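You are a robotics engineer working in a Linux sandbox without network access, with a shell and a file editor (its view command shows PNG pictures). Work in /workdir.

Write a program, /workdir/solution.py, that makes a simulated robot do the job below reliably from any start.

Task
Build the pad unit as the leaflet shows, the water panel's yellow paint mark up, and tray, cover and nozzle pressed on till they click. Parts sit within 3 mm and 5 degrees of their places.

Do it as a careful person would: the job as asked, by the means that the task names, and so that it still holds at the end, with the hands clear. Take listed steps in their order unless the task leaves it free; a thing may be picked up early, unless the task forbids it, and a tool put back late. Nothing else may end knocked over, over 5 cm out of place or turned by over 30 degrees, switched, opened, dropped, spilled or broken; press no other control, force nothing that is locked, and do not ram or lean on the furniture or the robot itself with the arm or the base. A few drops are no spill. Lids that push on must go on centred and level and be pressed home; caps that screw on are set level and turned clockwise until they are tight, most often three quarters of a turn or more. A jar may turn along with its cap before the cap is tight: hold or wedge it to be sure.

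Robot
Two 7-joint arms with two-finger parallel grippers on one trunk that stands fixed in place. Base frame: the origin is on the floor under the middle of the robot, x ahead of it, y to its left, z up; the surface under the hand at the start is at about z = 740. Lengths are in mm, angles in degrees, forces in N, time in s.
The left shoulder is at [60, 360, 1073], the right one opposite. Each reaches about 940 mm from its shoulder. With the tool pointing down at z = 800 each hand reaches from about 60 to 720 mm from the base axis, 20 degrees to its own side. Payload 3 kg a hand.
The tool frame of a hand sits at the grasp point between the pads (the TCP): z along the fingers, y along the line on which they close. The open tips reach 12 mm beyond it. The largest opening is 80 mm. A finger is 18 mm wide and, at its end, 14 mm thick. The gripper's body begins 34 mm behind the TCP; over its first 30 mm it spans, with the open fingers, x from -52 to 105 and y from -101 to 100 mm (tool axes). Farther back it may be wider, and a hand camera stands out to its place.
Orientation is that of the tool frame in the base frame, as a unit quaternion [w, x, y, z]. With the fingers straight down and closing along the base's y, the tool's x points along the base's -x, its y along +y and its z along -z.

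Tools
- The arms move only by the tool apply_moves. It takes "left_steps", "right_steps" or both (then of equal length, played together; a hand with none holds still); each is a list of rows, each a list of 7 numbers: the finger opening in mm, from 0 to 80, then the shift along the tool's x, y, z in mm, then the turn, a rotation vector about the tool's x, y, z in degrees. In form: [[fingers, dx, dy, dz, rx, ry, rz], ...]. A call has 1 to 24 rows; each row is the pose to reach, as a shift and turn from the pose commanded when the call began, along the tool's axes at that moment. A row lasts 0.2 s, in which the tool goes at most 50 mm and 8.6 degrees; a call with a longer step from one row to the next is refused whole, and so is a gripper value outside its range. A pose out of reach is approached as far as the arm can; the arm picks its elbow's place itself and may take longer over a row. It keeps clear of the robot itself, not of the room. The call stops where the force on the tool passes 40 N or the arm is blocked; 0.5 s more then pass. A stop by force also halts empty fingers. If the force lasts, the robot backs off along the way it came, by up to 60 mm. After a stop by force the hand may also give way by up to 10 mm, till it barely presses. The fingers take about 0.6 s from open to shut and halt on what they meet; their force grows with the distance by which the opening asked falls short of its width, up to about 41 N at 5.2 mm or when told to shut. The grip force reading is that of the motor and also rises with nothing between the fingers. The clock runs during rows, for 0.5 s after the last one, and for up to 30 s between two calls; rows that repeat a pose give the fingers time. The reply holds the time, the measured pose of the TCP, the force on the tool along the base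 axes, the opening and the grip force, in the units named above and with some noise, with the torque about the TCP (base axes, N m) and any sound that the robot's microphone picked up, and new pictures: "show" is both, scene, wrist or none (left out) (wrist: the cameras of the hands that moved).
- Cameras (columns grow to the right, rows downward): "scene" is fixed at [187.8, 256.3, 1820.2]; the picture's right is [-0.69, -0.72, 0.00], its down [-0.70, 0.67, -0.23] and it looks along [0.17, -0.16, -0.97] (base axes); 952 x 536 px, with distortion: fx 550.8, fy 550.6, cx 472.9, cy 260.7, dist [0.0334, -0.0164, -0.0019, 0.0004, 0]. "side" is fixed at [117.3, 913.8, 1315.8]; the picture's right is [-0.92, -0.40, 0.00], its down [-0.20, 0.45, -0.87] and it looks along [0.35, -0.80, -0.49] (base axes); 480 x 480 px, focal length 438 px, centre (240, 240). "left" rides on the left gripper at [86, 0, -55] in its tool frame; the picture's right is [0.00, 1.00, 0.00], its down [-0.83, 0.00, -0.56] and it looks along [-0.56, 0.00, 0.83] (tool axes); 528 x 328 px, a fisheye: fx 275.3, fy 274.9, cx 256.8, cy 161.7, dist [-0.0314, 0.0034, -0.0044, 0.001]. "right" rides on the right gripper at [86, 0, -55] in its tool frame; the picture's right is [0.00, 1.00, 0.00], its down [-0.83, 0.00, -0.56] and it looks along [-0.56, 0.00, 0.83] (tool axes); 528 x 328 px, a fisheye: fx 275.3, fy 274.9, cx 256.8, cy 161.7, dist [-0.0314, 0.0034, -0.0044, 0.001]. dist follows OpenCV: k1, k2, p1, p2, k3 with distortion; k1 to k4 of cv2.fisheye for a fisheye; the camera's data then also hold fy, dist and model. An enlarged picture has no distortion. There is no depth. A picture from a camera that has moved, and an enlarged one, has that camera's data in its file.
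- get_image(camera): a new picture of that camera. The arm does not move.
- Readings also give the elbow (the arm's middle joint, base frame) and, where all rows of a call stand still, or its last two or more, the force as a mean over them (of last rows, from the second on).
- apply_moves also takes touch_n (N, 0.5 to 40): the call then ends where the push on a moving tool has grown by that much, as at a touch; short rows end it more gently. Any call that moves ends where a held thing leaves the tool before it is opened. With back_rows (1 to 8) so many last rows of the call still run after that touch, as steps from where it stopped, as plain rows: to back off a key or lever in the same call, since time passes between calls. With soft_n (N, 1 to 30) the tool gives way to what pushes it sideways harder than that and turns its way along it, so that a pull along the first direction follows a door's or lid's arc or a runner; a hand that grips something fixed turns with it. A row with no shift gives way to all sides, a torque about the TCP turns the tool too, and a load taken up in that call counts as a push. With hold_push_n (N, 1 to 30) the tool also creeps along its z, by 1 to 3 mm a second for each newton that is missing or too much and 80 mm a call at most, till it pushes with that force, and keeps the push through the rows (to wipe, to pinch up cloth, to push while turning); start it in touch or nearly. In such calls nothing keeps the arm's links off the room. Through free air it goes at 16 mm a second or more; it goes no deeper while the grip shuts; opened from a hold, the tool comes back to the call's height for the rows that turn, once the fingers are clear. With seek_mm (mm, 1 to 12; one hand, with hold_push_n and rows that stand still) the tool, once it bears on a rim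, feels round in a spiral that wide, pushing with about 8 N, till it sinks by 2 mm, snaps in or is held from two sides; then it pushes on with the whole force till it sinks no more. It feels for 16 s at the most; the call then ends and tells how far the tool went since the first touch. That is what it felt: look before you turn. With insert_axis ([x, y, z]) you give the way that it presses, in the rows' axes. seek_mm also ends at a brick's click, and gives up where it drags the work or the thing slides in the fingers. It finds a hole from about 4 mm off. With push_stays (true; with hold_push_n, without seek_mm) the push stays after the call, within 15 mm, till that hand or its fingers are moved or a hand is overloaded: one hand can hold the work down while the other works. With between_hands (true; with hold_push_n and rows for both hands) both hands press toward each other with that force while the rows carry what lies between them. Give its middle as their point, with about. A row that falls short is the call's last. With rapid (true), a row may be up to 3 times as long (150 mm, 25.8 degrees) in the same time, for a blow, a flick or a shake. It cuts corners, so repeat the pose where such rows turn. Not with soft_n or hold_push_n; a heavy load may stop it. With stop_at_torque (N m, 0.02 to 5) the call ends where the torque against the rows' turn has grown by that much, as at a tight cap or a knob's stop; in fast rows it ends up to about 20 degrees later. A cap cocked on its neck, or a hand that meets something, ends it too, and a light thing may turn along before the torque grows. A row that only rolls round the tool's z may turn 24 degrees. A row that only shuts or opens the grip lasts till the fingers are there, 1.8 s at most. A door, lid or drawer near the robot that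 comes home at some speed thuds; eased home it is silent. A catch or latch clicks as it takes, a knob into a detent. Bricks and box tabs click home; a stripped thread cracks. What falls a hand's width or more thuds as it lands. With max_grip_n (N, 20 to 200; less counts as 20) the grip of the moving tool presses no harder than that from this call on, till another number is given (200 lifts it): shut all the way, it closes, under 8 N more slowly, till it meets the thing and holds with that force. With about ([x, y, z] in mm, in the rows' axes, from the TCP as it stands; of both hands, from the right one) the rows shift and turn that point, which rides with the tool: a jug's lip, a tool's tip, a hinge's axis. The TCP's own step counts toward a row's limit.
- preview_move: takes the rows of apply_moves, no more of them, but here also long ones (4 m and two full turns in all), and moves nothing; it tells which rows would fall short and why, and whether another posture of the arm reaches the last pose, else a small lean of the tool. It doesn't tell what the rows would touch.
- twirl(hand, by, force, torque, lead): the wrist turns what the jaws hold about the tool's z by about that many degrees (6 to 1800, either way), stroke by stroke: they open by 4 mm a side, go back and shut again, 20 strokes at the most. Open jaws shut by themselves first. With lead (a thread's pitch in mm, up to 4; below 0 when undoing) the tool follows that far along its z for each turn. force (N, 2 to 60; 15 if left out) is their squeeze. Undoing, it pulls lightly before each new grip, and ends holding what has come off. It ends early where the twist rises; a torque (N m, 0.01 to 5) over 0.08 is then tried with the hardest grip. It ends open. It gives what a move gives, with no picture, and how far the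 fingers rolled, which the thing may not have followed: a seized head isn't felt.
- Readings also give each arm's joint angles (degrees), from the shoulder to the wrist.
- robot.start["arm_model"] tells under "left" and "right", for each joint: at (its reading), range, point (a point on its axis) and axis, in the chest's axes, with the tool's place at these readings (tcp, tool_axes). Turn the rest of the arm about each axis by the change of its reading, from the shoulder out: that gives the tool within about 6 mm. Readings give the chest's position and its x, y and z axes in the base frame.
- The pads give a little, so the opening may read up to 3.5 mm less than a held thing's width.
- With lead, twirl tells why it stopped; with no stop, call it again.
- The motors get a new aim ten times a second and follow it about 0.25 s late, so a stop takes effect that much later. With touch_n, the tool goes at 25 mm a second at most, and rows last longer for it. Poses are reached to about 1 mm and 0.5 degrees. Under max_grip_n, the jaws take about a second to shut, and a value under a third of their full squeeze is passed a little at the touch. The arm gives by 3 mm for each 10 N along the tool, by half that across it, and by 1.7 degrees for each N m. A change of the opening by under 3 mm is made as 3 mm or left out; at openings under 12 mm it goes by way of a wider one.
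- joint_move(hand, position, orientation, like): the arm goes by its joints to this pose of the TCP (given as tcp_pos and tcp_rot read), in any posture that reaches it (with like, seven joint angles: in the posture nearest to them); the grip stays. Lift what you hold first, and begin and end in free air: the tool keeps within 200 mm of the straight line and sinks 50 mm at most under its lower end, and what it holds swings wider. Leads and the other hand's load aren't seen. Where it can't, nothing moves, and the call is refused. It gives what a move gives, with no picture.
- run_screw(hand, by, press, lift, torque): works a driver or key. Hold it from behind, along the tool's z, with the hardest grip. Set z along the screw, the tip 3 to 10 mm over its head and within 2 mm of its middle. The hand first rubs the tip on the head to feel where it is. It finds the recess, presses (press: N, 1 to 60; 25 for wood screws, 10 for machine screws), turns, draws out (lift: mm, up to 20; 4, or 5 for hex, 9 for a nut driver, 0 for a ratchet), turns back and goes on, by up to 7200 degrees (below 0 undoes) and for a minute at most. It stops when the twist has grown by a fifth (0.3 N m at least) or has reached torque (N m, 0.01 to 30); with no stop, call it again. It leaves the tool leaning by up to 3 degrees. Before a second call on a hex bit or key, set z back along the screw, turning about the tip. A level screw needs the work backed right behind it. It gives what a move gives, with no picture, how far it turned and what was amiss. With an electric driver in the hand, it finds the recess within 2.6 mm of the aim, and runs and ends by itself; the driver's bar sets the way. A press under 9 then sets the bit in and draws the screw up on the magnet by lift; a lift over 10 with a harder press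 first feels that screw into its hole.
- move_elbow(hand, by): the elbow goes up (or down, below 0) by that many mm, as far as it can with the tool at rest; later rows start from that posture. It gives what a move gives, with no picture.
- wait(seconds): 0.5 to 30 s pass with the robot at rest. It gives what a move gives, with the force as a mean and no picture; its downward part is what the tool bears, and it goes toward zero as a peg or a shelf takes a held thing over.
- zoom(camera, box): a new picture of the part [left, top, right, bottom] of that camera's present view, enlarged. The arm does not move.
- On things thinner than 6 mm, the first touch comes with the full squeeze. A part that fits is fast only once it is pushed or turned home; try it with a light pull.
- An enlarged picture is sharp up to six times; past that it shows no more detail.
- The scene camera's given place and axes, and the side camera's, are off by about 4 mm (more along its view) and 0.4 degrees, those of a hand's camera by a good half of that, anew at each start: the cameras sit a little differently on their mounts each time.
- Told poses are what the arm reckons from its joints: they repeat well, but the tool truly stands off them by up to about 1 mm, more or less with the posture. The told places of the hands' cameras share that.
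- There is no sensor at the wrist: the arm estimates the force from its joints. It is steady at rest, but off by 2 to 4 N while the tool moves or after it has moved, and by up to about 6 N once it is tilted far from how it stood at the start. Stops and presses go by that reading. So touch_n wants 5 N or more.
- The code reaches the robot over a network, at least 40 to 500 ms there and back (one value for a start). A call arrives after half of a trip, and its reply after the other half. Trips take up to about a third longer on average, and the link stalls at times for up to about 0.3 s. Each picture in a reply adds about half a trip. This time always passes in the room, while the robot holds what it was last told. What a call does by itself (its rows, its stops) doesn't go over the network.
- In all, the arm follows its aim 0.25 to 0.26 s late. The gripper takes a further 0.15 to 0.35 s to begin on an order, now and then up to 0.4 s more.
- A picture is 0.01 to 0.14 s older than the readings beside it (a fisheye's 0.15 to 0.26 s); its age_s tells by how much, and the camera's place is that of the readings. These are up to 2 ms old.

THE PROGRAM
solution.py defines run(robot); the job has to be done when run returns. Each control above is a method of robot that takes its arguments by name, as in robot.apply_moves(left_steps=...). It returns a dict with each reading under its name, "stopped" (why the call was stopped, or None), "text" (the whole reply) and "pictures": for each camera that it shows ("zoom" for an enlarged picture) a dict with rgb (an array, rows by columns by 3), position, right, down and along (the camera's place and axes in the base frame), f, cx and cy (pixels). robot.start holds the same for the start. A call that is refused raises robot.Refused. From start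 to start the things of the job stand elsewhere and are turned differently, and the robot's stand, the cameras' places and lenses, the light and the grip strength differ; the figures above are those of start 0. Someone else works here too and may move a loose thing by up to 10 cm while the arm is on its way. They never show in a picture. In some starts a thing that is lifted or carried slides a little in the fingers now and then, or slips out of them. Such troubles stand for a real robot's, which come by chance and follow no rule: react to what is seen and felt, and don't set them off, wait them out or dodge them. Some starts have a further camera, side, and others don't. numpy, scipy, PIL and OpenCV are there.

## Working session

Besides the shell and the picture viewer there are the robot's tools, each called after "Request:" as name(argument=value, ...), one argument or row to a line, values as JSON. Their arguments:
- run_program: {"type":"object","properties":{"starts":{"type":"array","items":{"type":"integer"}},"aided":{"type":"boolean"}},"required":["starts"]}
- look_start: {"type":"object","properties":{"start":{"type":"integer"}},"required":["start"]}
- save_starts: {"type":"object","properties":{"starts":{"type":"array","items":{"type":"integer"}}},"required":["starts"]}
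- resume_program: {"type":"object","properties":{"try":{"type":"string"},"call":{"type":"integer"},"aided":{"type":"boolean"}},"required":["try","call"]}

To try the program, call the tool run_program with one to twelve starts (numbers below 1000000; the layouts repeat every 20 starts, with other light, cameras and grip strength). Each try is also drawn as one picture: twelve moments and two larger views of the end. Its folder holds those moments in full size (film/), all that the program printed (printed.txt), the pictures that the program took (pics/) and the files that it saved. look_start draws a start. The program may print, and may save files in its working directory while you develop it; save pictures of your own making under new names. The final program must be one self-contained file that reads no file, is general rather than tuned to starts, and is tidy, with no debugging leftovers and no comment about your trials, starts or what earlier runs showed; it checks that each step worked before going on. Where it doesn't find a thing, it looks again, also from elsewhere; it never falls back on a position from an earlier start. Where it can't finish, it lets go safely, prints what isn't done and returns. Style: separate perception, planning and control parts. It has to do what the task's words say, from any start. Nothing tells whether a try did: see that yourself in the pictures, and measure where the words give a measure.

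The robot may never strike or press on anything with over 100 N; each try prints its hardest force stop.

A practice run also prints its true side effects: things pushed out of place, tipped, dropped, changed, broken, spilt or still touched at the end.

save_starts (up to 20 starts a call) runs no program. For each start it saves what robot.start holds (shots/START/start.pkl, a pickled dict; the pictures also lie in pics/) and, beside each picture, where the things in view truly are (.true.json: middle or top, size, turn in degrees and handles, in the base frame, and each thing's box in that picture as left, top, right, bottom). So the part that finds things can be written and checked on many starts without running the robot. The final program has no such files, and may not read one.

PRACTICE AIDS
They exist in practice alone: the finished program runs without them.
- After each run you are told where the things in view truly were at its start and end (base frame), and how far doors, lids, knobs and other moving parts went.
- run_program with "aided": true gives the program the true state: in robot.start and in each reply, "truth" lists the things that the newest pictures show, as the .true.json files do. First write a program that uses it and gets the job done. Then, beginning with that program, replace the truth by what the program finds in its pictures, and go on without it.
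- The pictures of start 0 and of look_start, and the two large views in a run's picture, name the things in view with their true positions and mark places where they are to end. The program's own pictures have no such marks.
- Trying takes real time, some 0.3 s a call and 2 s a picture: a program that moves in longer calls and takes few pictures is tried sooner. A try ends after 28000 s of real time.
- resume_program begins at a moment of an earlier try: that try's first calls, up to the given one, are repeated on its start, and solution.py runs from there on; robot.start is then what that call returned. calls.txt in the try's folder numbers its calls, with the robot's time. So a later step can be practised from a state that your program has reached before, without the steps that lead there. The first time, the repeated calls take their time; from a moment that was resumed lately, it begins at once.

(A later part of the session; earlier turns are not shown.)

```bash
cd /workdir && cat src/38_world.py src/42_fit.py src/44_search.py
```

```text
# ==================================================================================================
# Perception: what is believed
# ==================================================================================================

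def spread(mm, degrees):
    """The covariance of a pose; each of the two is one number or three, in the pose's own axes."""
    return np.diag(np.r_[np.broadcast_to(mm, 3), np.broadcast_to(degrees, 3)].astype(float) ** 2)


def flat(mm, degrees):
    """The covariance of a thing that may have slid on what it stands on."""
    return spread(np.r_[np.broadcast_to(mm, 2), 0], (0, 0, degrees))


def looseness(part):
    """The covariance of a part about its seat."""
    return flat(0.6 * np.array(part.play), 0.2 * part.play[0]) + spread(0.15, 0.06)


def adjoint(T):
    """Takes a small motion in the axes of T to the axes in which T is given."""
    R, lever = T[:3, :3], np.cross(np.eye(3), T[:3, 3])
    return np.block([[R, np.radians(1) * lever @ R], [np.zeros((3, 3)), R]])


class World:
    """The poses of parts, hands and cameras, with the covariance of all their errors together.

    A thing may ride on a carrier: a part or a camera on a hand, a hand on its told pose. What one
    picture shows of two things thus tells how they stand to each other, whatever the camera's error."""

    def __init__(self):
        self.local, self.carrier, self.slot = {}, {}, {}
        self.covariance = np.zeros((0, 0))
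        self.mounted = []

    def __contains__(self, key):
        return key in self.local

    def __getitem__(self, key):
        carrier = self.carrier.get(key)
        return self.local[key] if carrier is None else self[carrier] @ self.local[key]

    def copy(self):
        other = World()
        other.take_over(self)
        return other

    def take_over(self, other):
        for name, value in vars(other).items():
            setattr(self, name, value.copy())

    def place(self, key, T, covariance, carrier=None):
        """Starts afresh with a thing; T is its pose on its carrier."""
        if key not in self.slot:
            self.slot[key] = slice(len(self.covariance), len(self.covariance) + 6)
            self.covariance = np.pad(self.covariance, (0, 6))
        own = self.slot[key]
        self.covariance[own], self.covariance[:, own] = 0, 0
        self.covariance[own, own] = covariance
        self.local[key], self.carrier[key] = T, carrier

    def forget(self, key):
        self.local.pop(key, None)
        self.carrier.pop(key, None)

    def loosen(self, keys, covariance, frame):
        """Allows for these things having moved together, by a covariance about the given frame."""
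        moves = np.zeros((len(self.covariance), 6))
        for key in keys:
            moves[self.slot[key]] = adjoint(inv(self[key]) @ frame)
        self.covariance += moves @ covariance @ moves.T

    def suppose(self, part, T, covariance):
        """Starts afresh with a part at about this pose. All parts that are not held ride on the base."""
        self.place(part, T if part is BASE else inv(self[BASE]) @ T, spread(0, 0), None if part is BASE else BASE)
        self.loosen([part], covariance, part.solids.at(T).middle)

    def fade(self, key, kept, usual, covariance):
        """Keeps only a share of what is known of a pose that otherwise scatters so about a usual one."""
        own = self.slot[key]
        self.local[key] = between(usual, self.local[key], kept)
        self.covariance[own] *= kept
        self.covariance[:, own] *= kept
        self.covariance[own, own] += (1 - kept ** 2) * covariance

    def note_mounted(self, part):
        """From now on the part rides on what bears it."""
        self.place(part, inv(self[SUPPORT[part]]) @ self.nearest_seat(part), looseness(part), SUPPORT[part])
        self.mounted.append(part)

    def unsettle(self, part):
        """Allows for the base or a mounted part having shifted within its play."""
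        if part is BASE:
            self.loosen([BASE], flat(0.6, 0.2), self[BASE])
        else:
            self.fade(part, 0.8, inv(self[SUPPORT[part]]) @ self.nearest_seat(part), looseness(part))

    def carry(self, key, carrier):
        """Hands a thing over to another carrier, where it is."""
        T, own, moves = self[key], self.slot[key], np.eye(len(self.covariance))
        for holder, sign in ((self.carrier[key], 1), (carrier, -1)):
            moves[own, self.slot[holder]] += sign * adjoint(inv(T) @ self[holder])
        self.covariance = moves @ self.covariance @ moves.T
        self.local[key], self.carrier[key] = inv(self[carrier]) @ T, carrier

    def correct(self, change):
        for key, own in self.slot.items():
            if key in self:
                self.local[key] = self.local[key] @ from_twist(change[own])

    def slopes(self, key, points, ways):
        """How far points of a thing move along the given ways with each of the errors."""
        slopes = np.zeros((len(points), len(self.covariance)))
        while key in self.slot:
            T = self[key]
            levers = np.radians(np.cross(points - T[:3, 3], ways))
            slopes[:, self.slot[key]] = np.c_[ways @ T[:3, :3], levers @ T[:3, :3]]
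            key = self.carrier[key]
        return slopes

    def offset_slopes(self, key, other, points):
        """The slopes of where these points of one thing are relative to another, along x, y and z."""
        points, ways = np.repeat(points, 3, 0), np.tile(np.eye(3), (len(points), 1))
        return self.slopes(key, points, ways) - self.slopes(other, points, ways)

    def doubt(self, key, other, points):
        """The largest standard deviations along x, y and z of these points, relative to another thing."""
        slopes = self.offset_slopes(key, other, points)
        return np.sqrt((slopes @ self.covariance * slopes).sum(1)).reshape(-1, 3).max(0)

    @property
    def parts(self):
        return [part for part in (BASE, *ORDER) if part in self]

    @property
    def board(self):
        return self[BASE] @ inv(BASE_ON_BOARD)

    def off_board(self, points):
        """How far points lie beyond the board's edges, seen from above."""
        return np.linalg.norm((np.abs(apply(inv(self.board), points)[..., :2]) - BOARD_SIZE).clip(0), axis=-1)

    def seat(self, part):
        """Where the part belongs, as the part that bears it stands now."""
        return self[SUPPORT[part]] @ inv(SUPPORT[part].seat) @ part.seat

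    def nearest_seat(self, part):
        return nearest_turn(part, self.seat(part), self[part])

    def offsets(self, part, points):
        """How far these points of a part are from where they belong, in the seat's axes."""
        return apply(inv(self.nearest_seat(part)) @ self[part], points) - points

    def feet_offsets(self, part):
        return self.offsets(part, part.feet)

    def over_seat(self, part):
        """Tells whether a part is in the unit or above it, roughly in line with its seat."""
        return part in self and np.abs(self.feet_offsets(part)[:, :2]).max() < 45

    def solids(self, without=()):
        things = (part.solids.at(self[part]) for part in self.parts if part not in without)
        return sum(things, BOARD_FIXTURES.at(self.board))


# ==================================================================================================
# Perception: fitting outlines to pictures
# ==================================================================================================

PEAKS = 5             # how many edges are kept along each search line
REACH = 32            # steps to each side along a search line
LEAST_SUPPORT, FAIR_SUPPORT, GOOD_SUPPORT = 0.42, 0.55, 0.62       # to follow a part, to know it anew, to look no farther


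class Picture:
    """An enlarged, hence undistorted, picture, and the robot's body as it stood in it."""

    def __init__(self, data, camera, screens):
        self.rgb, self.camera, self.screens = data["rgb"], camera, screens
        self.f, self.centre = data["f"], np.array([data["cx"], data["cy"]])
        self.size = np.array(self.rgb.shape[1::-1])
        self.levels = self.rgb.astype(np.float32) + 16

    def project(self, view, points):
        local = (points - view[:3, 3]) @ view[:3, :3]
        return local[..., :2] / np.maximum(local[..., 2:], 1e-3) * self.f + self.centre

    def shows(self, pixels, margin=0):
        return ((pixels >= margin) & (pixels <= self.size - 1 - margin)).all(-1)

    def light(self, blur):
        """The picture in proportion to the light, so that blurring leaves its edges in place."""
        return cv2.GaussianBlur(self.levels ** 2, (0, 0), blur)

    def tints(self, blur):
        """How light, how warm and how green each pixel is."""
        red, green, blue = np.moveaxis(cv2.GaussianBlur(np.log(self.levels), (0, 0), blur), -1, 0)
        return np.stack([(red + green + blue) / 3, red - blue, green - (red + blue) / 2], -1)

    def roughness(self, scale):
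        """How much fine pattern there is about each pixel, at `scale` pixels to the millimetre."""
        grey = cv2.GaussianBlur(np.log(self.levels).mean(2), (0, 0), max(0.7, 0.25 * scale))
        slope = np.hypot(*np.gradient(grey)) * max(1.0, 0.35 * scale)
        return cv2.GaussianBlur(np.clip(slope / 0.045 - 0.25, 0, 1), (0, 0), max(1.2, 1.1 * scale))[..., None]


def model_error(outline):
    """How closely the true edges keep to an outline."""
    return 1.2 if outline.ragged else 0.25


def look_up(image, pixels):
    grid = pixels.reshape(len(pixels), -1, 2).astype(np.float32)
    values = cv2.remap(image, grid, None, cv2.INTER_LINEAR, borderMode=cv2.BORDER_REPLICATE)
    return values.reshape(*pixels.shape[:-1], -1)


def visible_pieces(world, part, eye, screens):
    """The pieces of a part's outline that can be seen from the eye, the edge that each is on, and
    the side (1 or -1) on which the part lies where a piece is on its silhouette."""
    outline, T = part.outline, world[part]
    pieces, edge = outline.pieces(apply(inv(T), eye))
    pieces, body = apply(T, pieces), outline.body.at(T)
    middle = pieces[:, PIECE_POINTS // 2]
    aside = unit(np.cross(middle - eye, pieces[:, -1] - pieces[:, 0]))
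    covered = [body.hide(eye, 2 * (middle + way * aside) - eye, 0).astype(int) for way in (1.2, -1.2)]
    side = covered[0] - covered[1]
    others = sum((other.outline.body.at(world[other]) for other in world.parts if other is not part), body + screens)
    if BASE in world:
        others += BOARD_FIXTURES.at(world.board)
    seen = np.flatnonzero(side != 0 if outline.ragged else side == side)
    hidden = others.hide(eye, pieces[seen][:, [0, PIECE_POINTS // 2, -1]].reshape(-1, 3)).reshape(-1, 3)
    seen = seen[~hidden.any(1)]
    return pieces[seen], edge[seen], side[seen]


@dataclass
class Readings:
    """For each piece of outline: what edges lie across it, and how it would move with each error."""

    slopes: np.ndarray       # pixels across the piece for each error of the world
    peaks: np.ndarray        # where the edges lie, in pixels from the piece
    strengths: np.ndarray
    clutter: np.ndarray      # how much edge strength there is to a pixel of search line
    width: np.ndarray        # how closely the true edge is expected
    chance: np.ndarray       # that it shows at all
    weight: np.ndarray       # less than 1, since the pieces of one edge share their errors
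    owner: np.ndarray
    ways: np.ndarray         # the direction in the room that lies across the piece
    debug: np.ndarray  #D

    @staticmethod
    def joined(several):
        return Readings(*(np.concatenate(columns) for columns in zip(*(vars(one).values() for one in several))))

    def odds(self, moved, width, rows=slice(None)):
        """For pieces moved so far, how well each edge explains them, against none doing so."""
        off = (self.peaks[rows] - moved[..., None]) / width[..., None]
        scale = self.chance[rows] / (1 - self.chance[rows]) / (2.5 * width * self.clutter[rows])
        return self.strengths[rows] * scale[..., None] * np.exp(-0.5 * off ** 2)


def read_edges(world, picture, part, covariance):
    """Searches across each visible piece of the part's outline, as far as the covariance asks."""
    view, outline = world[picture.camera], part.outline
    pieces, edge, side = visible_pieces(world, part, view[:3, 3], picture.screens)
    pixels = picture.project(view, pieces)
    usable = picture.shows(pixels, 3).all(1) & (np.linalg.norm(pixels[:, -1] - pixels[:, 0], axis=1) > 3)
    pieces, pixels, edge, side = (values[usable] for values in (pieces, pixels, edge, side))
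    length = np.linalg.norm(pixels[:, -1] - pixels[:, 0], axis=1)
    normals = unit(np.gradient(pixels, axis=1))[..., ::-1] * [-1, 1]
    middle, normal = pixels[:, PIECE_POINTS // 2], normals[:, PIECE_POINTS // 2]
    offsets = middle[None] - middle[:, None]
    crowded = ((np.abs(normal @ normal.T) > 0.97) & (np.abs((offsets * normal[:, None]).sum(2)) < 2.5)
               & (np.linalg.norm(offsets, axis=2) < 0.7 * length[:, None] + 2.5) & (edge != edge[:, None])).any(1)
    keep = (side != 0) | ~crowded
    if keep.sum() < 3:
        return None
    points, pixels, normals, normal, edge, side, length = (
        values[keep] for values in (pieces[:, PIECE_POINTS // 2], pixels, normals, normal, edge, side, length))

    local = apply(inv(view), points)
    scale = picture.f / local[:, 2]
    ways = np.c_[normal, -(normal * local[:, :2]).sum(1) / local[:, 2]] * scale[:, None] @ view[:3, :3].T
    slopes = world.slopes(part, points, ways) - world.slopes(picture.camera, points, ways)
    reach = 3 * np.sqrt((slopes @ covariance * slopes).sum(1)) + 5
    step = max(1.0, np.percentile(reach, 80) / REACH, np.median(scale) * (0.5 if outline.ragged else 0.15))

    lines = pixels[:, None] + step * np.arange(-REACH - 1, REACH + 2)[:, None, None] * normals[:, None]
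    if outline.ragged:
        profile = look_up(picture.roughness(np.median(scale)), lines).mean(2)
        response = (profile[:, 2:, 0] - profile[:, :-2, 0]).clip(*np.where(side > 0, [[0], [9]], [[-9], [0]])[..., None])
        response = contrast = np.abs(response) / step * max(1.2, 1.1 * np.median(scale)) * 0.3
    else:
        profile = look_up(picture.light(0.55 * step), lines).mean(2)
        change = (profile[:, 2:] - profile[:, :-2]) / 2
        response = np.sqrt((change ** 2).mean(2))
        response *= np.where(change.mean(2) * (side * outline.tone)[:, None] < 0, 0.3, 1)
        contrast = response / profile[:, 1:-1].mean(2) / 2
    before, here, after = response[:, :-2], response[:, 1:-1], response[:, 2:]
    floor = np.maximum(0.008, 2.5 * np.percentile(contrast, 25, axis=1, keepdims=True))
    strength = np.where(contrast > floor, contrast / (contrast + 0.05), 0)[:, 1:-1] * (here > before) * (here >= after)
    place = step * (np.arange(1 - REACH, REACH) + 0.5 * (before - after) / np.minimum(before - 2 * here + after, -1e-9))
    near = np.abs(np.arange(1 - REACH, REACH) * step) < np.maximum(reach, 10 * step)[:, None]
    best = np.argsort(-strength * near, axis=1)[:, :PEAKS]
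    clutter = ((strength * near).sum(1) + 0.6) / near.sum(1) / step
    width = np.hypot(0.45 * step, scale * model_error(outline))
    weight = np.bincount(edge)[edge] ** -0.5 * np.minimum(length / 12, 1) * np.where(side != 0, 1, 0.5)
    return Readings(slopes, np.take_along_axis(np.where(strength > 0, place, 0), best, 1),
                    np.take_along_axis(strength * near, best, 1), clutter, width, np.where(side != 0, 0.85, 0.55),
                    weight, np.full(len(edge), part), unit(ways),
                    np.c_[edge, side, pixels[:, 0], pixels[:, -1], normal, ways @ world[part][:3, :3], apply(inv(world[part]), points)],  #D
                    )


def sample_matches(readings, covariance, count=400):
    """Likely errors, found by matching piece after piece in many ways at once (a particle filter)."""
    errors, covariance, weights = np.zeros((count, len(covariance))), covariance.copy(), np.ones(count)
    random = np.random.default_rng(0)
    promise = readings.strengths.max(1) * readings.chance / readings.clutter * readings.weight ** 0.5
    for row in np.argsort(-promise * random.uniform(0.3, 1, len(promise)))[:150]:
        gain = covariance @ readings.slopes[row]
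        variance = gain @ readings.slopes[row] + (1.5 * readings.width[row]) ** 2
        moved = errors @ readings.slopes[row]
        odds = np.c_[readings.odds(moved, np.sqrt(variance), row), np.ones(count)].cumsum(1)
        choice = (odds < random.uniform(0, odds[:, -1])[:, None]).sum(1)
        surprise = np.where(choice < PEAKS, readings.peaks[row, choice % PEAKS] - moved,
                            random.normal(0, np.sqrt(variance), count))
        errors += np.outer(surprise, gain / variance)
        covariance -= np.outer(gain, gain / variance)
        weights *= odds[:, -1] ** 0.5
        weights /= weights.sum()
        if (weights ** 2).sum() > 2.5 / count:
            errors, weights = errors[random.choice(count, count, p=weights)], np.ones(count)
    return errors[random.choice(count, 6, p=weights / weights.sum())]


def polish(readings, covariance, so_far, error):
    """The nearest best error by reweighted least squares, its covariance, and the evidence for it: the
    logarithm of how much likelier the readings are with the outlines there than with nothing there.

    The readings were taken with the error `so_far` already allowed for."""
    slopes = readings.slopes
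    for blur in (1.6, 1.3, 1, 1, 1, 1):
        odds = readings.odds(slopes @ (error - so_far), blur * readings.width)
        total = odds.sum(1)
        target = (odds * readings.peaks).sum(1) / np.maximum(total, 1e-12) + slopes @ so_far
        weighted = slopes.T * (total / (1 + total) * readings.weight / readings.width ** 2)
        shrink = np.linalg.inv(np.eye(len(covariance)) + covariance @ weighted @ slopes)
        error = shrink @ covariance @ weighted @ target
    surprise = error @ weighted @ (target - slopes @ error)
    evidence = readings.weight @ np.log((1 + total) * (1 - readings.chance)) + (np.linalg.slogdet(shrink)[1] - surprise) / 2
    return error, shrink @ covariance, evidence, total


def share_found(readings, found, part):
    """The share of a part's edges that were found. The direction that is worst borne out counts for
    half, since a part that has slid along its length still matches on its long sides."""
    own = readings.owner == part
    weight, ways = (readings.weight * readings.chance)[own], readings.ways[own]
    overall = weight @ found[own] / (weight.sum() + 0.5)
    directional = np.linalg.solve(ways.T * weight @ ways + np.eye(3) / 2,
                                  ways.T * weight * found[own] @ ways + overall * np.eye(3) / 2)
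    return (overall + np.linalg.eigvals(directional).real.min()) / 2


@dataclass
class Fit:
    world: World          # as it is in the light of some pictures
    support: dict         # for each part, the share of its edges that were found
    evidence: float
    error: np.ndarray     # by which the world was corrected
    reach: np.ndarray     # the covariance within which a better fit may still lie


def improve(world, pictures, parts, last, search=True):
    """The distinct fits that are found from an earlier one on, the best first."""
    found = [read_edges(last.world, picture, part, last.reach) for picture in pictures for part in parts]
    if not any(found):
        return [last]
    readings, fits = Readings.joined(filter(None, found)), []
    starts = [last.error, *(last.error + sample_matches(readings, last.reach) if search else ())]
    optima = [polish(readings, world.covariance, last.error, start) for start in starts]
    for error, left, evidence, odds in sorted(optima, key=lambda optimum: -optimum[2]):
        if all(np.abs(readings.slopes @ (error - other.error) / readings.width).max() > 5 for other in fits):
            trial = world.copy()
            trial.correct(error)
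            trial.covariance = (left + left.T) / 2
            support = {part: share_found(readings, odds / (1 + odds), part) for part in parts}
            fits.append(Fit(trial, support, evidence, error, 4 * left + 0.03 * last.reach))
    return fits


def fit(world, pictures, parts):
    """Fits the outlines of these parts to the pictures. If the first part fits poorly, other ways are tried."""
    fits, start = [], Fit(world.copy(), dict.fromkeys(parts, 0.0), 0.0, np.zeros(len(world.covariance)), world.covariance)
    for rough in improve(world, pictures, parts, start)[:3]:
        better = improve(world, pictures, parts, rough)[0]
        fits.append(improve(world, pictures, parts, better, search=False)[0])
        if all(fits[-1].support[part] >= GOOD_SUPPORT for part in parts[:1]):
            break
    return max(fits, key=lambda one: one.evidence)


def explain(world, pictures, parts):
    """A fit of those of the parts that show in the pictures."""
    result = fit(world, pictures, parts)
    if any(0 < share < LEAST_SUPPORT for share in result.support.values()):
        rest = explain(world, pictures, [part for part in parts if result.support[part] >= LEAST_SUPPORT])
        DEV['rejected'] = result  #D
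        return replace(rest, support={**dict.fromkeys(parts, 0.0), **rest.support})
    return result


def follow(world, pictures, part, others, motion, frame):
    """Fits a part that may have moved by a covariance about a frame, taking it to have moved no more than
    the pictures call for. Gives None if it does not show in them."""
    results = []
    for scale, doubt, needed in ((0.02, 0, LEAST_SUPPORT), (1, 3, LEAST_SUPPORT), (8, 6, FAIR_SUPPORT)):
        trial = world.copy()
        trial.loosen([part], scale * motion, frame)
        result = explain(trial, pictures, [part, *others])
        result.evidence -= doubt
        DEV['follow'] = DEV.get('follow', []) * (doubt > 0) + [result]  #D
        if result.support[part] >= needed:
            results.append(result)
    return max(results, key=lambda result: result.evidence, default=None)


def foresee(world, view, screens, parts):
    """The world with the covariance that it would have after a picture of these parts from this pose."""
    trial, eye = world.copy(), view[:3, 3]
    trial.place("trial camera", view, spread(1, 0.2))
    known = np.zeros_like(trial.covariance)
    for part in parts:
        pieces, edge, side = visible_pieces(world, part, eye, screens)
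        points = pieces[:, PIECE_POINTS // 2]
        rays, local = points - eye, apply(inv(view), points)
        ways = np.cross(unit(rays), pieces[:, -1] - pieces[:, 0])
        distance = np.linalg.norm(rays, axis=1)
        weight = (np.bincount(edge)[edge] ** -0.5 * np.where(side != 0, 0.8, 0.2)
                  * np.minimum(np.linalg.norm(ways, axis=1) * 50 / distance, 1)
                  * (np.abs(local[:, :2]) < [1.1, 0.6] * local[:, 2:]).all(1))
        slopes = trial.slopes(part, points, unit(ways)) - trial.slopes("trial camera", points, unit(ways))
        known += slopes.T * weight / (model_error(part.outline) ** 2 + (distance / 1000) ** 2) @ slopes
    trial.covariance = np.linalg.solve(np.eye(len(known)) + trial.covariance @ known, trial.covariance)
    return trial


# ==================================================================================================
# Perception: searching the bench by colour and rough shape
# ==================================================================================================

CELL = 3.0
GROUND = np.stack(np.meshgrid(np.arange(150, 900, CELL), np.arange(-680, 720, CELL), 0, indexing="ij"), 3)[:, :, 0]
SOFTNESS = np.array([0.3, 0.18, 0.06, 0.3])     # of the limits of a colour
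LEAST_MATCH = 0.35


class Overview:
    """A picture of the bench, with its colours taken relative to the board's wood."""

    def __init__(self, world, picture):
        self.picture, self.view = picture, world[picture.camera]
        pixels = picture.project(self.view, GROUND + BOARD_TOP * Z)
        own, shown = picture.tints(0.75), picture.shows(pixels)
        ground = look_up(own, pixels)
        if BASE in world:
            self.off_board = world.off_board(GROUND)
            wooden = shown & (self.off_board < 1)
        else:
            self.off_board = np.zeros(shown.shape)
            wooden = shown & (ground[..., WARM] > np.percentile(ground[..., WARM], 15) + 0.3)
        if wooden.sum() < 300:
            raise Trouble("the board is not in view")
        scale = picture.f / (self.view[2, 3] - BOARD_TOP)
        self.traits = np.dstack([own - np.median(ground[wooden], 0), picture.roughness(max(scale, 1.5))])

    def evidence(self, limits, height, known):
        """Over the ground: 1 where this colour shows at this height, -1 where another does, and 0 where
        the robot or one of the known solids is in the way."""
        inside = np.minimum(self.traits - limits[:, 0], limits[:, 1] - self.traits) / SOFTNESS
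        fits = np.clip(inside + 0.5, 0, 1).prod(2).astype(np.float32)
        points, eye = GROUND + (BOARD_TOP + height) * Z, self.view[:3, 3]
        pixels = self.picture.project(self.view, points)
        sparse = points[1::3, 1::3]
        beyond = eye + (sparse - eye) * (eye[2] - BOARD_TOP) / (eye[2] - BOARD_TOP - height)
        hidden = (self.picture.screens + known).hide(eye, beyond.reshape(-1, 3)).reshape(sparse.shape[:2])
        seen = cv2.resize(1 - hidden.astype(np.float32), GROUND.shape[1::-1]) * self.picture.shows(pixels)
        return (2 * look_up(fits, pixels)[..., 0] - 1) * seen


def stencil(body):
    """Weights that reward a colour on the body's footprint and punish it round about."""
    height = np.ptp(body.corners[:, 2])
    gap = 2 + 0.15 * min(height, 60)
    count = int((np.linalg.norm(body.corners[:, :2], axis=1).max() + gap + 15) / CELL)
    steps = np.arange(-count, count + 1) * CELL
    points = np.stack(np.meshgrid(steps, steps, -1, indexing="ij"), 3).reshape(-1, 3)
    footprint = body.hide(1e6 * Z, points, 0).reshape(len(steps), -1)
    away = ndimage.distance_transform_edt(~footprint) * CELL
    ring = (away > gap) & (away < gap + 13)
    return (footprint / footprint.sum() - 0.6 * ring / ring.sum()).astype(np.float32)


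def guesses(overview, part, known, count):
    """The likeliest resting poses of a part by its colour, those on the board and the usual way up first."""
    found = []
    for rest in part.rests:
        bias = -overview.off_board / 150 - (0 if rest is part.rests[0] else 0.1)
        body = part.outline.body.at(rest)
        top, weights = body.corners[:, 2].max(), stencil(body)
        evidence = np.mean([overview.evidence(part.outline.colour, top * share, known)
                            for share in ((0.25, 0.85) if top > 100 else (0.6,))], 0).astype(np.float32)
        period = 360 / len(part.turns) if abs(rest[2, 2]) > 0.9 else 360
        middle = (len(weights) // 2,) * 2
        for yaw in np.linspace(0, period, int(np.ceil(period / max(130 / middle[0], 1.5))), endpoint=False):
            turned = cv2.warpAffine(weights, cv2.getRotationMatrix2D(middle, yaw, 1), weights.shape)
            match = cv2.filter2D(evidence, -1, turned, borderType=cv2.BORDER_CONSTANT) + bias
            peaks = np.argwhere((match == cv2.dilate(match, np.ones((15, 15)))) & (match > LEAST_MATCH))
            found += [(match[i, j], shift(*GROUND[i, j] + BOARD_TOP * Z) @ turn(Z, yaw) @ rest) for i, j in peaks]
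    best = []
    for _, T in sorted(found, key=lambda one: -one[0]):
        if not any(alike(part, either, other, 25, 35) for other in best for either in either_way(part, T)):
            best.append(T)
            DEV.setdefault('match', []).append(round(float(_), 2))  #D
        if len(best) == count:
            break
    return best


def either_way(part, T):
    """The pose, and for a part whose ends differ by little, the same end for end."""
    middle = part.solids.at(T).middle
    return [T, middle @ turn(Z, 180) @ inv(middle) @ T] if part.outline.token else [T]


def distinction(world, picture, part, T):
    """How clearly the picture shows the token of a part at this pose; NaN if that place is not in view."""
    if not part.outline.token:
        return 0.0
    lines, tint = part.outline.token
    view, points = world[picture.camera], apply(T, lines)
    pixels = picture.project(view, points)
    if not picture.shows(pixels).all() or picture.screens.hide(view[:3, 3], points.reshape(-1, 3)).any():
        return np.nan
    return look_up(picture.tints(1.5), pixels)[..., tint].std(1).max()
```

```bash
cd /workdir && cat src/46_eyes.py src/50_planning.py
```

```text
# ==================================================================================================
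# Perception: looking
# ==================================================================================================

SCENE_ERROR = spread((4, 4, 12), 0.4)
SCENE_DRIFT = spread((1.5, 1.5, 4), 0.08)          # stands for its lens's errors, from one region to the next
MOUNT_ERROR = spread((1.4, 1.4, 2.5), 0.22)
REST_ERROR = spread(0.3, 0.15)
SLIP = spread((2.5, 0.3, 2.5), (0.6, 3, 0.9))      # of a part in the fingers, in the tool's axes
ARM_BULK = 15.0                                    # by which an arm may hide more than its model does
BY_SIZE = (FRAME, PANEL, COVER, TRAY, STRAINER, NOZZLE)


class Eyes:
    """Takes pictures and brings the world into line with them."""

    def __init__(self, link, world, hands):
        self.link, self.world, self.hands = link, world, hands
        self.lenses = link.readings["pictures"]
        self.sureness = {}       # that a part's ends have been told apart rightly
        scene = self.lenses["scene"]
        world.place("scene", pose(scene["position"]) @ axes(scene["along"], np.array(scene["down"])), SCENE_ERROR)
        for hand in hands:
            world.place(hand.name, CAMERA_MOUNT, MOUNT_ERROR, hand.tool)

    def screens(self, camera):
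        """What of the robot may be in a camera's way."""
        bodies = (gripper_solids(hand.width).at(hand.pose) if hand.name == camera else hand.solids(ARM_BULK)
                  for hand in self.hands)
        return sum(bodies, Solids()).grown(2)

    def size(self, camera):
        return np.array(self.lenses[camera]["rgb"].shape[1::-1], float)

    def pixels(self, camera, points):
        """Roughly where points lie in a camera's own picture, and the pixels to a millimetre there."""
        lens, local = self.lenses[camera], apply(inv(self.world[camera]), points)
        angle = np.arctan2(np.linalg.norm(local[:, :2], axis=1), local[:, 2])[:, None]
        radius = np.tan(angle.clip(0, 1.3)) if camera == "scene" else angle
        return (unit(local[:, :2]) * radius * lens["f"] + [lens["cx"], lens["cy"]],
                lens["f"] / np.linalg.norm(local, axis=1, keepdims=True))

    def frame(self, camera, points, margin):
        """The corners of the part of a camera's picture that holds these points."""
        pixels, scale = self.pixels(camera, points)
        low = (pixels - margin * scale - 5).min(0).clip(0, self.size(camera) - 40)
        return np.array([low, (pixels + margin * scale + 5).max(0).clip(low + 40, self.size(camera))])

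    def in_sight(self, camera, part):
        """The points of a part's outline that a camera should show."""
        points = visible_pieces(self.world, part, self.world[camera][:3, 3], self.screens(camera))[0][:, 0]
        pixels = self.pixels(camera, points)[0]
        return points[((pixels > 0) & (pixels < self.size(camera))).all(1)]

    def picture(self, camera, frame):
        if not self.link.at_rest:
            self.link.call("wait", seconds=0.5)
        reply = self.link.call("zoom", camera=camera, box=np.ravel(frame).tolist())
        return Picture(reply["pictures"]["zoom"], camera, self.screens(camera))

    def track(self, pictures, parts):
        result = explain(self.world, pictures, parts)
        dev_fit(self, 'track', self.world, pictures, parts, result)  #D
        self.world.take_over(result.world)

    def follow(self, pictures, part, others, motion, frame):
        """Brings a part up to date that may have moved. Tells how well it shows; 0 if it does not."""
        result = follow(self.world, pictures, part, others, motion, frame)
        dev_fit(self, 'follow', self.world, pictures, [part, *others], result, motion, frame)  #D
        if result:
            self.world.take_over(result.world)
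        return result.support[part] if result else 0.0

    def calibrate(self, hand):
        """Finds how a hand's camera sits on its mount, from the finger pads in its picture."""
        pads = Part("pads", Solids(), pads_outline(hand.width))
        picture = self.picture(hand.name, self.frame(hand.name, pads.outline.body.at(hand.pose).corners, 6))
        picture.screens = Solids()
        self.world.place(pads, pose(), spread(0.1, 0), hand.tool)
        self.track([picture], [pads])
        self.world.forget(pads)

    def identify(self, camera, part, candidates):
        """Looks closely at guessed poses of a part, and keeps the one that its edges bear out."""
        trials = []
        for guess in candidates:
            corners = part.solids.at(guess).corners
            mm, degrees = 6 + np.ptp(corners[:, 2]) / 30, 1 + 400 / np.linalg.norm(np.ptp(corners[:, :2], axis=0))
            picture = self.picture(camera, self.frame(camera, corners, 2 * mm))
            for T in either_way(part, guess):
                trial = self.world.copy()
                trial.suppose(part, T, flat(mm, degrees) + REST_ERROR)
                result = fit(trial, [picture], [part])
                dev_fit(self, 'identify', trial, [picture], [part], result)  #D
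                place = result.world[part]
                support = result.support[part] - min(result.world.off_board(place[:3, 3]) / 200, 0.15)
                trials.append((np.nan_to_num(distinction(result.world, picture, part, place)), support, result.world, picture))
                log('   distinction %.3f' % trials[-1][0]) if part.outline.token else None  #D
            if max(support for _, support, *_ in trials) >= GOOD_SUPPORT:
                break
        needed = max([FAIR_SUPPORT] + [support - 0.15 for _, support, *_ in trials])
        trials = [trial for trial in trials if trial[1] >= needed]
        if trials:
            _, _, trial, picture = max(trials, key=lambda one: one[:2])
            self.world.take_over(trial)
            self.sureness[part] = 0.0
            self.tell_ends(picture, part)
        return bool(trials)

    def tell_ends(self, picture, part):
        """Turns a lying part end for end if, by all pictures so far, its token is at the other end."""
        if part.outline.reversible:
            own, other = either_way(part, self.world[part])
            lead = distinction(self.world, picture, part, own) - distinction(self.world, picture, part, other)
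            self.sureness[part] = self.sureness.get(part, 0.0) + np.nan_to_num(lead)
            log('   ends', part.name, '%.3f %.3f' % (lead, self.sureness[part]))  #D
            if self.sureness[part] < 0:
                self.sureness[part] *= -1
                self.world.suppose(part, other, flat(1, 1) + REST_ERROR)

    def locate(self, camera, part):
        """Finds a lying part where it was, or nearly so. Tells whether it is there."""
        solids = part.solids.at(self.world[part])
        picture = self.picture(camera, self.frame(camera, solids.corners, 10))
        if not self.follow([picture], part, [], flat(3, 2), solids.middle):
            return False
        self.tell_ends(picture, part)
        return True

    def overview(self, camera):
        frame = [(0, 0), self.size(camera)]
        if BASE in self.world:
            frame = self.frame(camera, box(*BOARD_SIZE, (0, 100)).at(self.world.board).corners, 60)
        return Overview(self.world, self.picture(camera, frame))

    def find_base(self, camera):
        """Finds the board by its colour, and the base on it. Tells whether they are there."""
        boards = guesses(self.overview(camera), BOARD, Solids(), 2)
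        return self.identify(camera, BASE, [nearest_turn(BOARD, board, pose()) @ BASE_ON_BOARD for board in boards])

    def survey(self, camera, parts):
        """Looks for these loose parts, where they were or anywhere else. Returns those not found."""
        missing = [part for part in BY_SIZE if part in parts and not (part in self.world and self.locate(camera, part))]
        overview = self.overview(camera) if missing else None
        for part in missing.copy():
            known = (other.outline.body.at(self.world[other]) for other in self.world.parts if other not in missing)
            if self.identify(camera, part, guesses(overview, part, sum(known, Solids()).grown(3), 3)):
                missing.remove(part)
        return missing

    def register(self):
        """Finds with the hands' cameras where the board that the scene camera shows stands to the arms."""
        self.world.loosen(["scene", BASE], spread((12, 12, 0), (0, 0, 0.5)), self.world[BASE])
        whole = box(*BOARD_SIZE, (0, 260)).at(self.world.board)
        self.track(self.close_ups([hand.name for hand in self.hands], self.world.parts, [whole], 40), self.world.parts)

    def close_ups(self, cameras, parts, regions, margin):
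        """Pictures of what each camera can see of the parts in the first region, and in the others
        where that shows them much larger."""
        pictures = []
        for camera in cameras:
            points, frames = np.concatenate([self.in_sight(camera, part) for part in parts]), []
            for region in regions:
                inside = points[region.distances(points).min(0) < 0]
                if len(inside) > 5:
                    frame = self.frame(camera, inside, margin)
                    if not frames or np.ptp(frames[0], axis=0).max() > 1.7 * max(np.ptp(frame, axis=0).max(), 88):
                        frames.append(frame)
            pictures += [self.picture(camera, frame) for frame in frames]
        return pictures

    def inspect(self, cameras, part, motion, frame, in_unit=True):
        """Finds a part again that may have moved so about this frame, together with what is to bear it.

        Tells how well the part shows; 0 if it does not."""
        T, bearers = self.world[part], bearers_of(part) if in_unit else []
        regions = [part.solids.grown(55 if in_unit else 5).at(T)]
        if in_unit and part.foot[1]:
            mouth = shift(z=part.depth) @ self.world.seat(part)
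            regions += [box(50, 30, 35).at(mouth @ shift(0, end * part.foot[1], part.foot[2])) for end in (-1, 1)]
        pictures = self.close_ups(cameras, [part, *bearers], regions, 8)
        for bearer in bearers:
            self.world.unsettle(bearer)
        if "scene" in cameras:
            self.world.loosen(["scene"], SCENE_DRIFT, self.world["scene"])
        return self.follow(pictures, part, bearers, motion, frame)

    def judge_of_views(self, holder, helper, sink):
        """A function that tells how much doubt a view from the helper would leave about the held part's
        feet, once the holder has gone down by `sink` mm."""
        part, trial, down = holder.load, self.world.copy(), shift(z=-sink)
        parts, screens = [part, *bearers_of(part)], holder.solids(ARM_BULK).grown(2).at(down)
        trial.local[trial.carrier[holder.tool]] = down @ holder.told
        trial.loosen([part], SLIP, trial[holder.tool])
        trial.loosen([SUPPORT[part]], flat(1, 0.3), trial[SUPPORT[part]])
        trial = foresee(trial, trial[holder.name], gripper_solids(holder.width).grown(2).at(trial[holder.tool]), parts)
        fingers = gripper_solids(helper.width).grown(2).at(inv(CAMERA_MOUNT))
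        feet = apply(trial[part], part.feet)

        def judge(view):
            doubt = foresee(trial, view, screens + fingers.at(view), parts).doubt(part, SUPPORT[part], feet)
            return np.linalg.norm(doubt * [1, 1, 0.5])
        return judge


# ==================================================================================================
# Planning
# ==================================================================================================

LEAST_GAP = 2.0
ROOMY = 30.0          # a gap that counts as plenty
TRAVEL_GAP = 22.0     # the gap kept on the way
BACK_OFF = 80.0       # how far from a grasp the hand stops to look
HOVER = 35.0          # how far above the unit a part is lined up
SHORTLIST = 40        # how many candidates are worked out in full


@dataclass
class Plan:
    hand: object
    grasp: Grasp
    cost: float
    pick: np.ndarray             # the posture before the grasp
    target: np.ndarray = None    # where the part is to go
    place: np.ndarray = None     # the posture above that place


def cheapest(plans):
    return min((plan for plan in plans if np.isfinite(plan.cost)), key=lambda plan: plan.cost, default=None)


def threading(part, grasp):
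    """Poses about the unit's mouth by which a part that is held at one end goes in: first the free end,
    drawn back from its wall, then, with that end against its wall, the held one. Each sways as it does."""
    end = np.sign(grasp.tool[1, 3])
    foot = shift(0, end * part.foot[1], part.foot[2])
    stations = np.array([(5, 5, 0), (3, 5, -4), (-10, 5, -4), (-11, 3, part.play[1]), (-14, -10, part.play[1]),
                         (-15, -15, 0)])     # the heights of the free and the held end, and how far out the free one is
    steps = []
    for first, last, count, sway in zip(stations, stations[1:], (4, 24, 5, 24, 4), (0, 3, 0, 1.8, 0)):
        for n in range(1, count + 1):
            free, held, outward = first + (last - first) * n / count
            tilt = turn(X, end * np.degrees((held - free) / (2 * part.foot[1])))
            steps.append(shift(sway * np.sin(np.pi * n / 4), -end * outward, held) @ foot @ tilt @ inv(foot))
    return steps


class Planner:
    """Finds grasps, viewpoints and routes that keep the arms clear of everything."""

    def __init__(self, world, hands):
        self.world, self.hands = world, hands
        self.tried = []          # tool poses of grasps, so that one that fails is not chosen again and again

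    def obstacles(self, hand, without=(), other_arm=True):
        solids = ROBOT_STAND
        if BASE in self.world:
            solids += self.world.solids((*without, hand.load)) + KEEP_OUT.at(self.world.board)
        else:
            solids += box((250, 1200), 1200, (0, BOARD_TOP + 258))
        return solids + self.other(hand).solids() if other_arm else solids

    def other(self, hand):
        return next(other for other in self.hands if other is not hand)

    @staticmethod
    def link_clearance(arm, q, obstacles):
        """The least gap of the links from the elbow on, at each posture."""
        balls = arm.balls(q)[:, 3:].reshape(-1, 3)
        return (obstacles.distances(balls).min(0).reshape(len(q), -1) - arm.RADII[3:]).min(1)

    def clearance(self, arm, q, moving, obstacles):
        return np.minimum(obstacles.clearance(moving, arm.forward(q)[0], ROOMY), self.link_clearance(arm, q, obstacles))

    @staticmethod
    def postures(arm, tools):
        """The easiest posture for each tool pose, and its margin."""
        seeds = [arm.middle + [0, 0, 0, 0, roll, 0, 0] for roll in (-60, 60)]
        q, margin = arm.solve(np.repeat(tools, 2, 0), np.tile(seeds, (len(tools), 1)), 30, easy=True)
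        best = 2 * np.arange(len(tools)) + (arm.strain(q) + 25 / margin.clip(0.1, 35)).reshape(-1, 2).argmin(1)
        return q[best], margin[best]

    def strokes(self, arm, starts, ends, openings, obstacles):
        """The cost of each straight move of the tool, and the posture to begin it in."""
        starts, ends = np.array(starts), np.array(ends)
        stations = np.array([starts + (ends - starts) * share for share in (0, 0.5, 0.8, 1)])
        room, cost, first = np.full(len(ends), ROOMY), np.full(len(ends), np.inf), np.zeros((len(ends), 7))
        for T, opening in itertools.product(stations[::-1], np.unique(openings)):
            same = (openings == opening) & (room > LEAST_GAP)
            room[same] = np.minimum(room[same], obstacles.clearance(closing_solids(opening), T[same], ROOMY))

        def weigh(which, start):
            q, margin, gap = start, np.inf, room[which]
            for T in stations:
                q, reached = arm.solve(T[which], q, 5)
                margin, gap = np.minimum(margin, reached), np.minimum(gap, self.link_clearance(arm, q, obstacles))
            total = 20 / gap.clip(0.1) + 25 / margin.clip(0.1, 35) + arm.strain(q) / 2
            better = (gap > LEAST_GAP) & (margin > 5) & (total < cost[which])
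            cost[which[better]], first[which[better]] = total[better], start[better]
            return (margin > -90) & ((gap < room[which] - 3) | (margin < 20))

        free = np.flatnonzero(room > LEAST_GAP)
        if len(free):
            q = self.postures(arm, starts[free])[0]
            cramped = weigh(free, q)
            for angle in (-30, -15, 15, 30) if cramped.any() else ():
                weigh(free[cramped], arm.solve(starts[free[cramped]], arm.swivelled(q[cramped], angle))[0])
        return cost, first

    def grasp_costs(self, hand, grasps, places, obstacles, lift=None):
        """The cost and the first posture for each grasp (rows) at each of the part's places (columns).

        The hand comes along its fingers to take the part, or from `lift` mm above to leave it."""
        stances = [grasp.stance(lift is None) for grasp in grasps]
        ends = (np.array(places) @ np.array([tool for tool, _ in stances])[:, None]).reshape(-1, 4, 4)
        starts = ends @ shift(z=-BACK_OFF) if lift is None else shift(z=lift) @ ends
        openings = np.repeat([opening for _, opening in stances], len(places))
        cost, q = self.strokes(hand.arm, starts, ends, openings, obstacles)
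        for tool in self.tried:
            cost += 1.5 * (np.abs((ends - tool)[:, :3] @ np.diag([25, 25, 25, 1])).max((1, 2)) < 7)
        return cost.reshape(len(grasps), -1), q.reshape(len(grasps), -1, 7)

    def equal_turns(self, part):
        """The turns that make no difference to the part as it stands."""
        upright = angle_between(self.world[part][:3, 2], Z) < 10
        return [turn(Z, angle) for angle in (part.turns if upright else (0,))]

    def transfer(self, part, grasps, targets, lift):
        """The best way to take the part from where it lies to one of the targets."""
        plans, here, turns = [], self.world[part], self.equal_turns(part)
        for hand in self.hands:
            obstacles = self.obstacles(hand, [part], other_arm=False)
            pick, before = self.grasp_costs(hand, grasps, [here @ same for same in turns], obstacles)
            pick += [[grasp.cost + max(0, -hand.side * grasp.tool[1, 3]) / 80] for grasp in grasps]
            best = np.transpose(np.unravel_index(pick.argsort(None)[:SHORTLIST], pick.shape))
            best = [(i, j) for i, j in best if np.isfinite(pick[i, j])]
            if best:
                turned = [replace(grasps[i], tool=turns[j] @ grasps[i].tool) for i, j in best]
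                place, above = self.grasp_costs(hand, turned, targets, obstacles, lift)
                for (i, j), grasp, costs, postures in zip(best, turned, place, above):
                    costs = pick[i, j] + costs + np.abs(postures - before[i, j]).max(1) / 150
                    k = costs.argmin()
                    plans.append(Plan(hand, grasp, costs[k], before[i, j], targets[k], postures[k]))
                    plans[-1].parts = (grasp.cost, pick[i, j] - grasp.cost, costs[k] - pick[i, j])  #D
        return cheapest(plans)

    def reach(self, part, grasps, hands, other_arm, sink=0.0):
        """The best way to put a hand to a part where it is, and then to go down with it by `sink` mm."""
        plans, place = [], self.world[part]
        for hand in hands:
            cost, q = self.grasp_costs(hand, grasps, [place], self.obstacles(hand, [part], other_arm))
            if sink:
                cost += self.grasp_costs(hand, grasps, [shift(z=-sink) @ place],
                                         self.obstacles(hand, [part], False), sink)[0]
            plans += [Plan(hand, grasp, cost[i, 0] + grasp.cost, q[i, 0]) for i, grasp in enumerate(grasps)]
        return cheapest(plans)

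    def free_places(self, part, targets, lift):
        """Places on the board with room about them, from which the part is easily mounted."""
        here = self.world[part]
        heading = np.degrees(np.arctan2(-here[0, 1], here[1, 1]))
        places = np.array([shift(*apply(self.world.board, (x, y, 0))) @ turn(Z, heading + angle) @ part.rests[0]
                           for x in range(-120, 121, 40) for y in range(-360, 361, 40) for angle in range(0, 360, 45)])
        rim = box((170, 400), 600, (0, 99)).mirrored(X) + box(400, (420, 600), (0, 99)).mirrored(Y)
        on_board = rim.at(self.world.board).clearance(part.solids, places, 20) > 10
        room = self.world.solids([part]).clearance(part.solids, places, 90) * on_board
        way = np.linalg.norm(places[:, :3, 3] - here[:3, 3], axis=1)
        places = [places[i] for i in np.argsort(way / 10 - room)[:2 * SHORTLIST] if room[i] > 15]
        if len(self.equal_turns(part)) > 8:
            return places
        cost = np.full(len(places), np.inf)
        for hand in self.hands if places else ():
            obstacles = self.obstacles(hand, [part], other_arm=False)
            mounting = self.grasp_costs(hand, part.grasps, targets, obstacles, lift)[0].min(1, keepdims=True)
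            mounting += [[grasp.cost] for grasp in part.grasps]
            cost = np.minimum(cost, (self.grasp_costs(hand, part.grasps, places, obstacles)[0] + mounting).min(0))
        return [place for place, own in zip(places, cost) if own < cost.min() + 2]

    def viewpoints(self, hand, target, distances, elevations, judge, keep_clear=Solids()):
        """Postures from which the hand's camera looks at the target, the best first.

        `judge` gives the cost of a view by the camera's pose."""
        ways = [direction(heading, elevation) for heading in range(0, 360, 20) for elevation in elevations]
        mounts = [turn(Z, roll) @ turn(X, -8) @ inv(CAMERA_MOUNT) for roll in (0, 90, 180, 270)]
        tools = np.array([pose(target + way * distance) @ axes(-way, Z) @ mount
                          for way in ways for distance in distances for mount in mounts])
        obstacles, moving = self.obstacles(hand) + keep_clear, hand.tool_solids()
        cost, q = np.full(len(tools), np.inf), np.zeros((len(tools), 7))
        free = np.flatnonzero(obstacles.clearance(moving, tools, ROOMY) > TRAVEL_GAP + 5)
        if len(free):
            q[free], margin = self.postures(hand.arm, tools[free])
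            good = (margin > 8) & (self.link_clearance(hand.arm, q[free], obstacles) > TRAVEL_GAP + 5)
            cost[free] = np.where(good, 25 / margin.clip(1, 35) + hand.arm.strain(q[free]), np.inf)
        easier = 4 * np.arange(len(cost) // 4) + cost.reshape(-1, 4).argmin(1)
        easier = easier[np.isfinite(cost[easier])]
        cost = cost[easier] + [judge(tool @ CAMERA_MOUNT) for tool in tools[easier]]
        log('views', hand.name, len(easier), [(np.round((tools[easier[i]] @ CAMERA_MOUNT)[:3, 3] - target).astype(int).tolist(), round(float(judge(tools[easier[i]] @ CAMERA_MOUNT)), 1), round(float(cost[i]), 1)) for i in cost.argsort()[:3]])  #D
        return q[easier[cost.argsort()]]

    def way_out(self, hand):
        """Where a short straight move takes the hand to be clear of things; None if it is clear."""
        obstacles, moving, here = self.obstacles(hand), hand.tool_solids(), hand.pose
        if obstacles.clearance(moving, [here], ROOMY)[0] > TRAVEL_GAP:
            return None
        back = -here[:3, 2]
        ways = unit([back, Z, back + Z, back - X, Z - X, back + hand.side * Y])
        tools = np.array([shift(*way * length) @ here for way in ways for length in np.linspace(5, BACK_OFF, 8)])
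        gaps = obstacles.clearance(moving, tools, ROOMY).reshape(len(ways), -1)
        reachable = hand.arm.solve(tools[7::8], hand.joints)[1] > 0
        merit = gaps.mean(1) + 10 * gaps.min(1).clip(max=LEAST_GAP) + 100 * reachable
        merit[0] += 8
        return tools[8 * merit.argmax() + 7]

    def route(self, hand, goal):
        """Postures from the present one to the goal, with free straight lines between them."""
        arm, obstacles, moving = hand.arm, self.obstacles(hand), hand.tool_solids()
        nodes = np.array([hand.joints, goal])
        ends = arm.forward(nodes)[0][:, :3, 3]
        at_ends = self.clearance(arm, nodes, moving, obstacles)

        def free(a, b):
            q = np.linspace(a, b, int(np.abs(a - b).max() / 2) + 3)
            away = np.linalg.norm(arm.forward(q)[0][:, None, :3, 3] - ends, axis=2)
            needed = np.minimum(TRAVEL_GAP, (at_ends - 1 - 0.2 * np.abs(at_ends) + 0.1 * away).min(1))
            return (self.clearance(arm, q, moving, obstacles) >= needed).all()

        if free(*nodes):
            return nodes
        offsets = [shift(x, y * hand.side, z) for x in (0, -90, -180) for y in (0, 140) for z in (0, 60, 140, 240, 340)]
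        seeds = np.linspace(*nodes, 5)
        detours = np.array([offset @ T for T in arm.forward(seeds)[0] for offset in offsets])
        q, margin = arm.solve(detours, np.repeat(seeds, len(offsets), 0), 20)
        nodes = np.r_[nodes, q[(margin > 5) & (self.clearance(arm, q, moving, obstacles) > TRAVEL_GAP)]]
        tips = arm.forward(nodes)[0][:, :3, 3]
        length = np.linalg.norm(tips[:, None] - tips, axis=2) + 2 * np.abs(nodes[:, None] - nodes).max(2) + 40
        queue, done = [(0.0, 0.0, [0])], set()
        for _ in range(2000):
            while queue and queue[0][2][-1] in done:
                heapq.heappop(queue)
            if not queue:
                break
            _, cost, path = heapq.heappop(queue)
            last = path[-1]
            if len(path) > 1 and not free(nodes[path[-2]], nodes[last]):
                continue
            if last == 1:
                return nodes[path]
            done.add(last)
            for n in set(range(len(nodes))) - done:
                so_far = cost + length[last, n]
                heapq.heappush(queue, (so_far + 1.5 * length[n, 1] * (n != 1), so_far, path + [n]))
        log('route', at_ends, len(nodes), len(done), np.round(nodes[:2]))  #D
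        raise Refusal(f"no free way for the {hand.name} hand")
```

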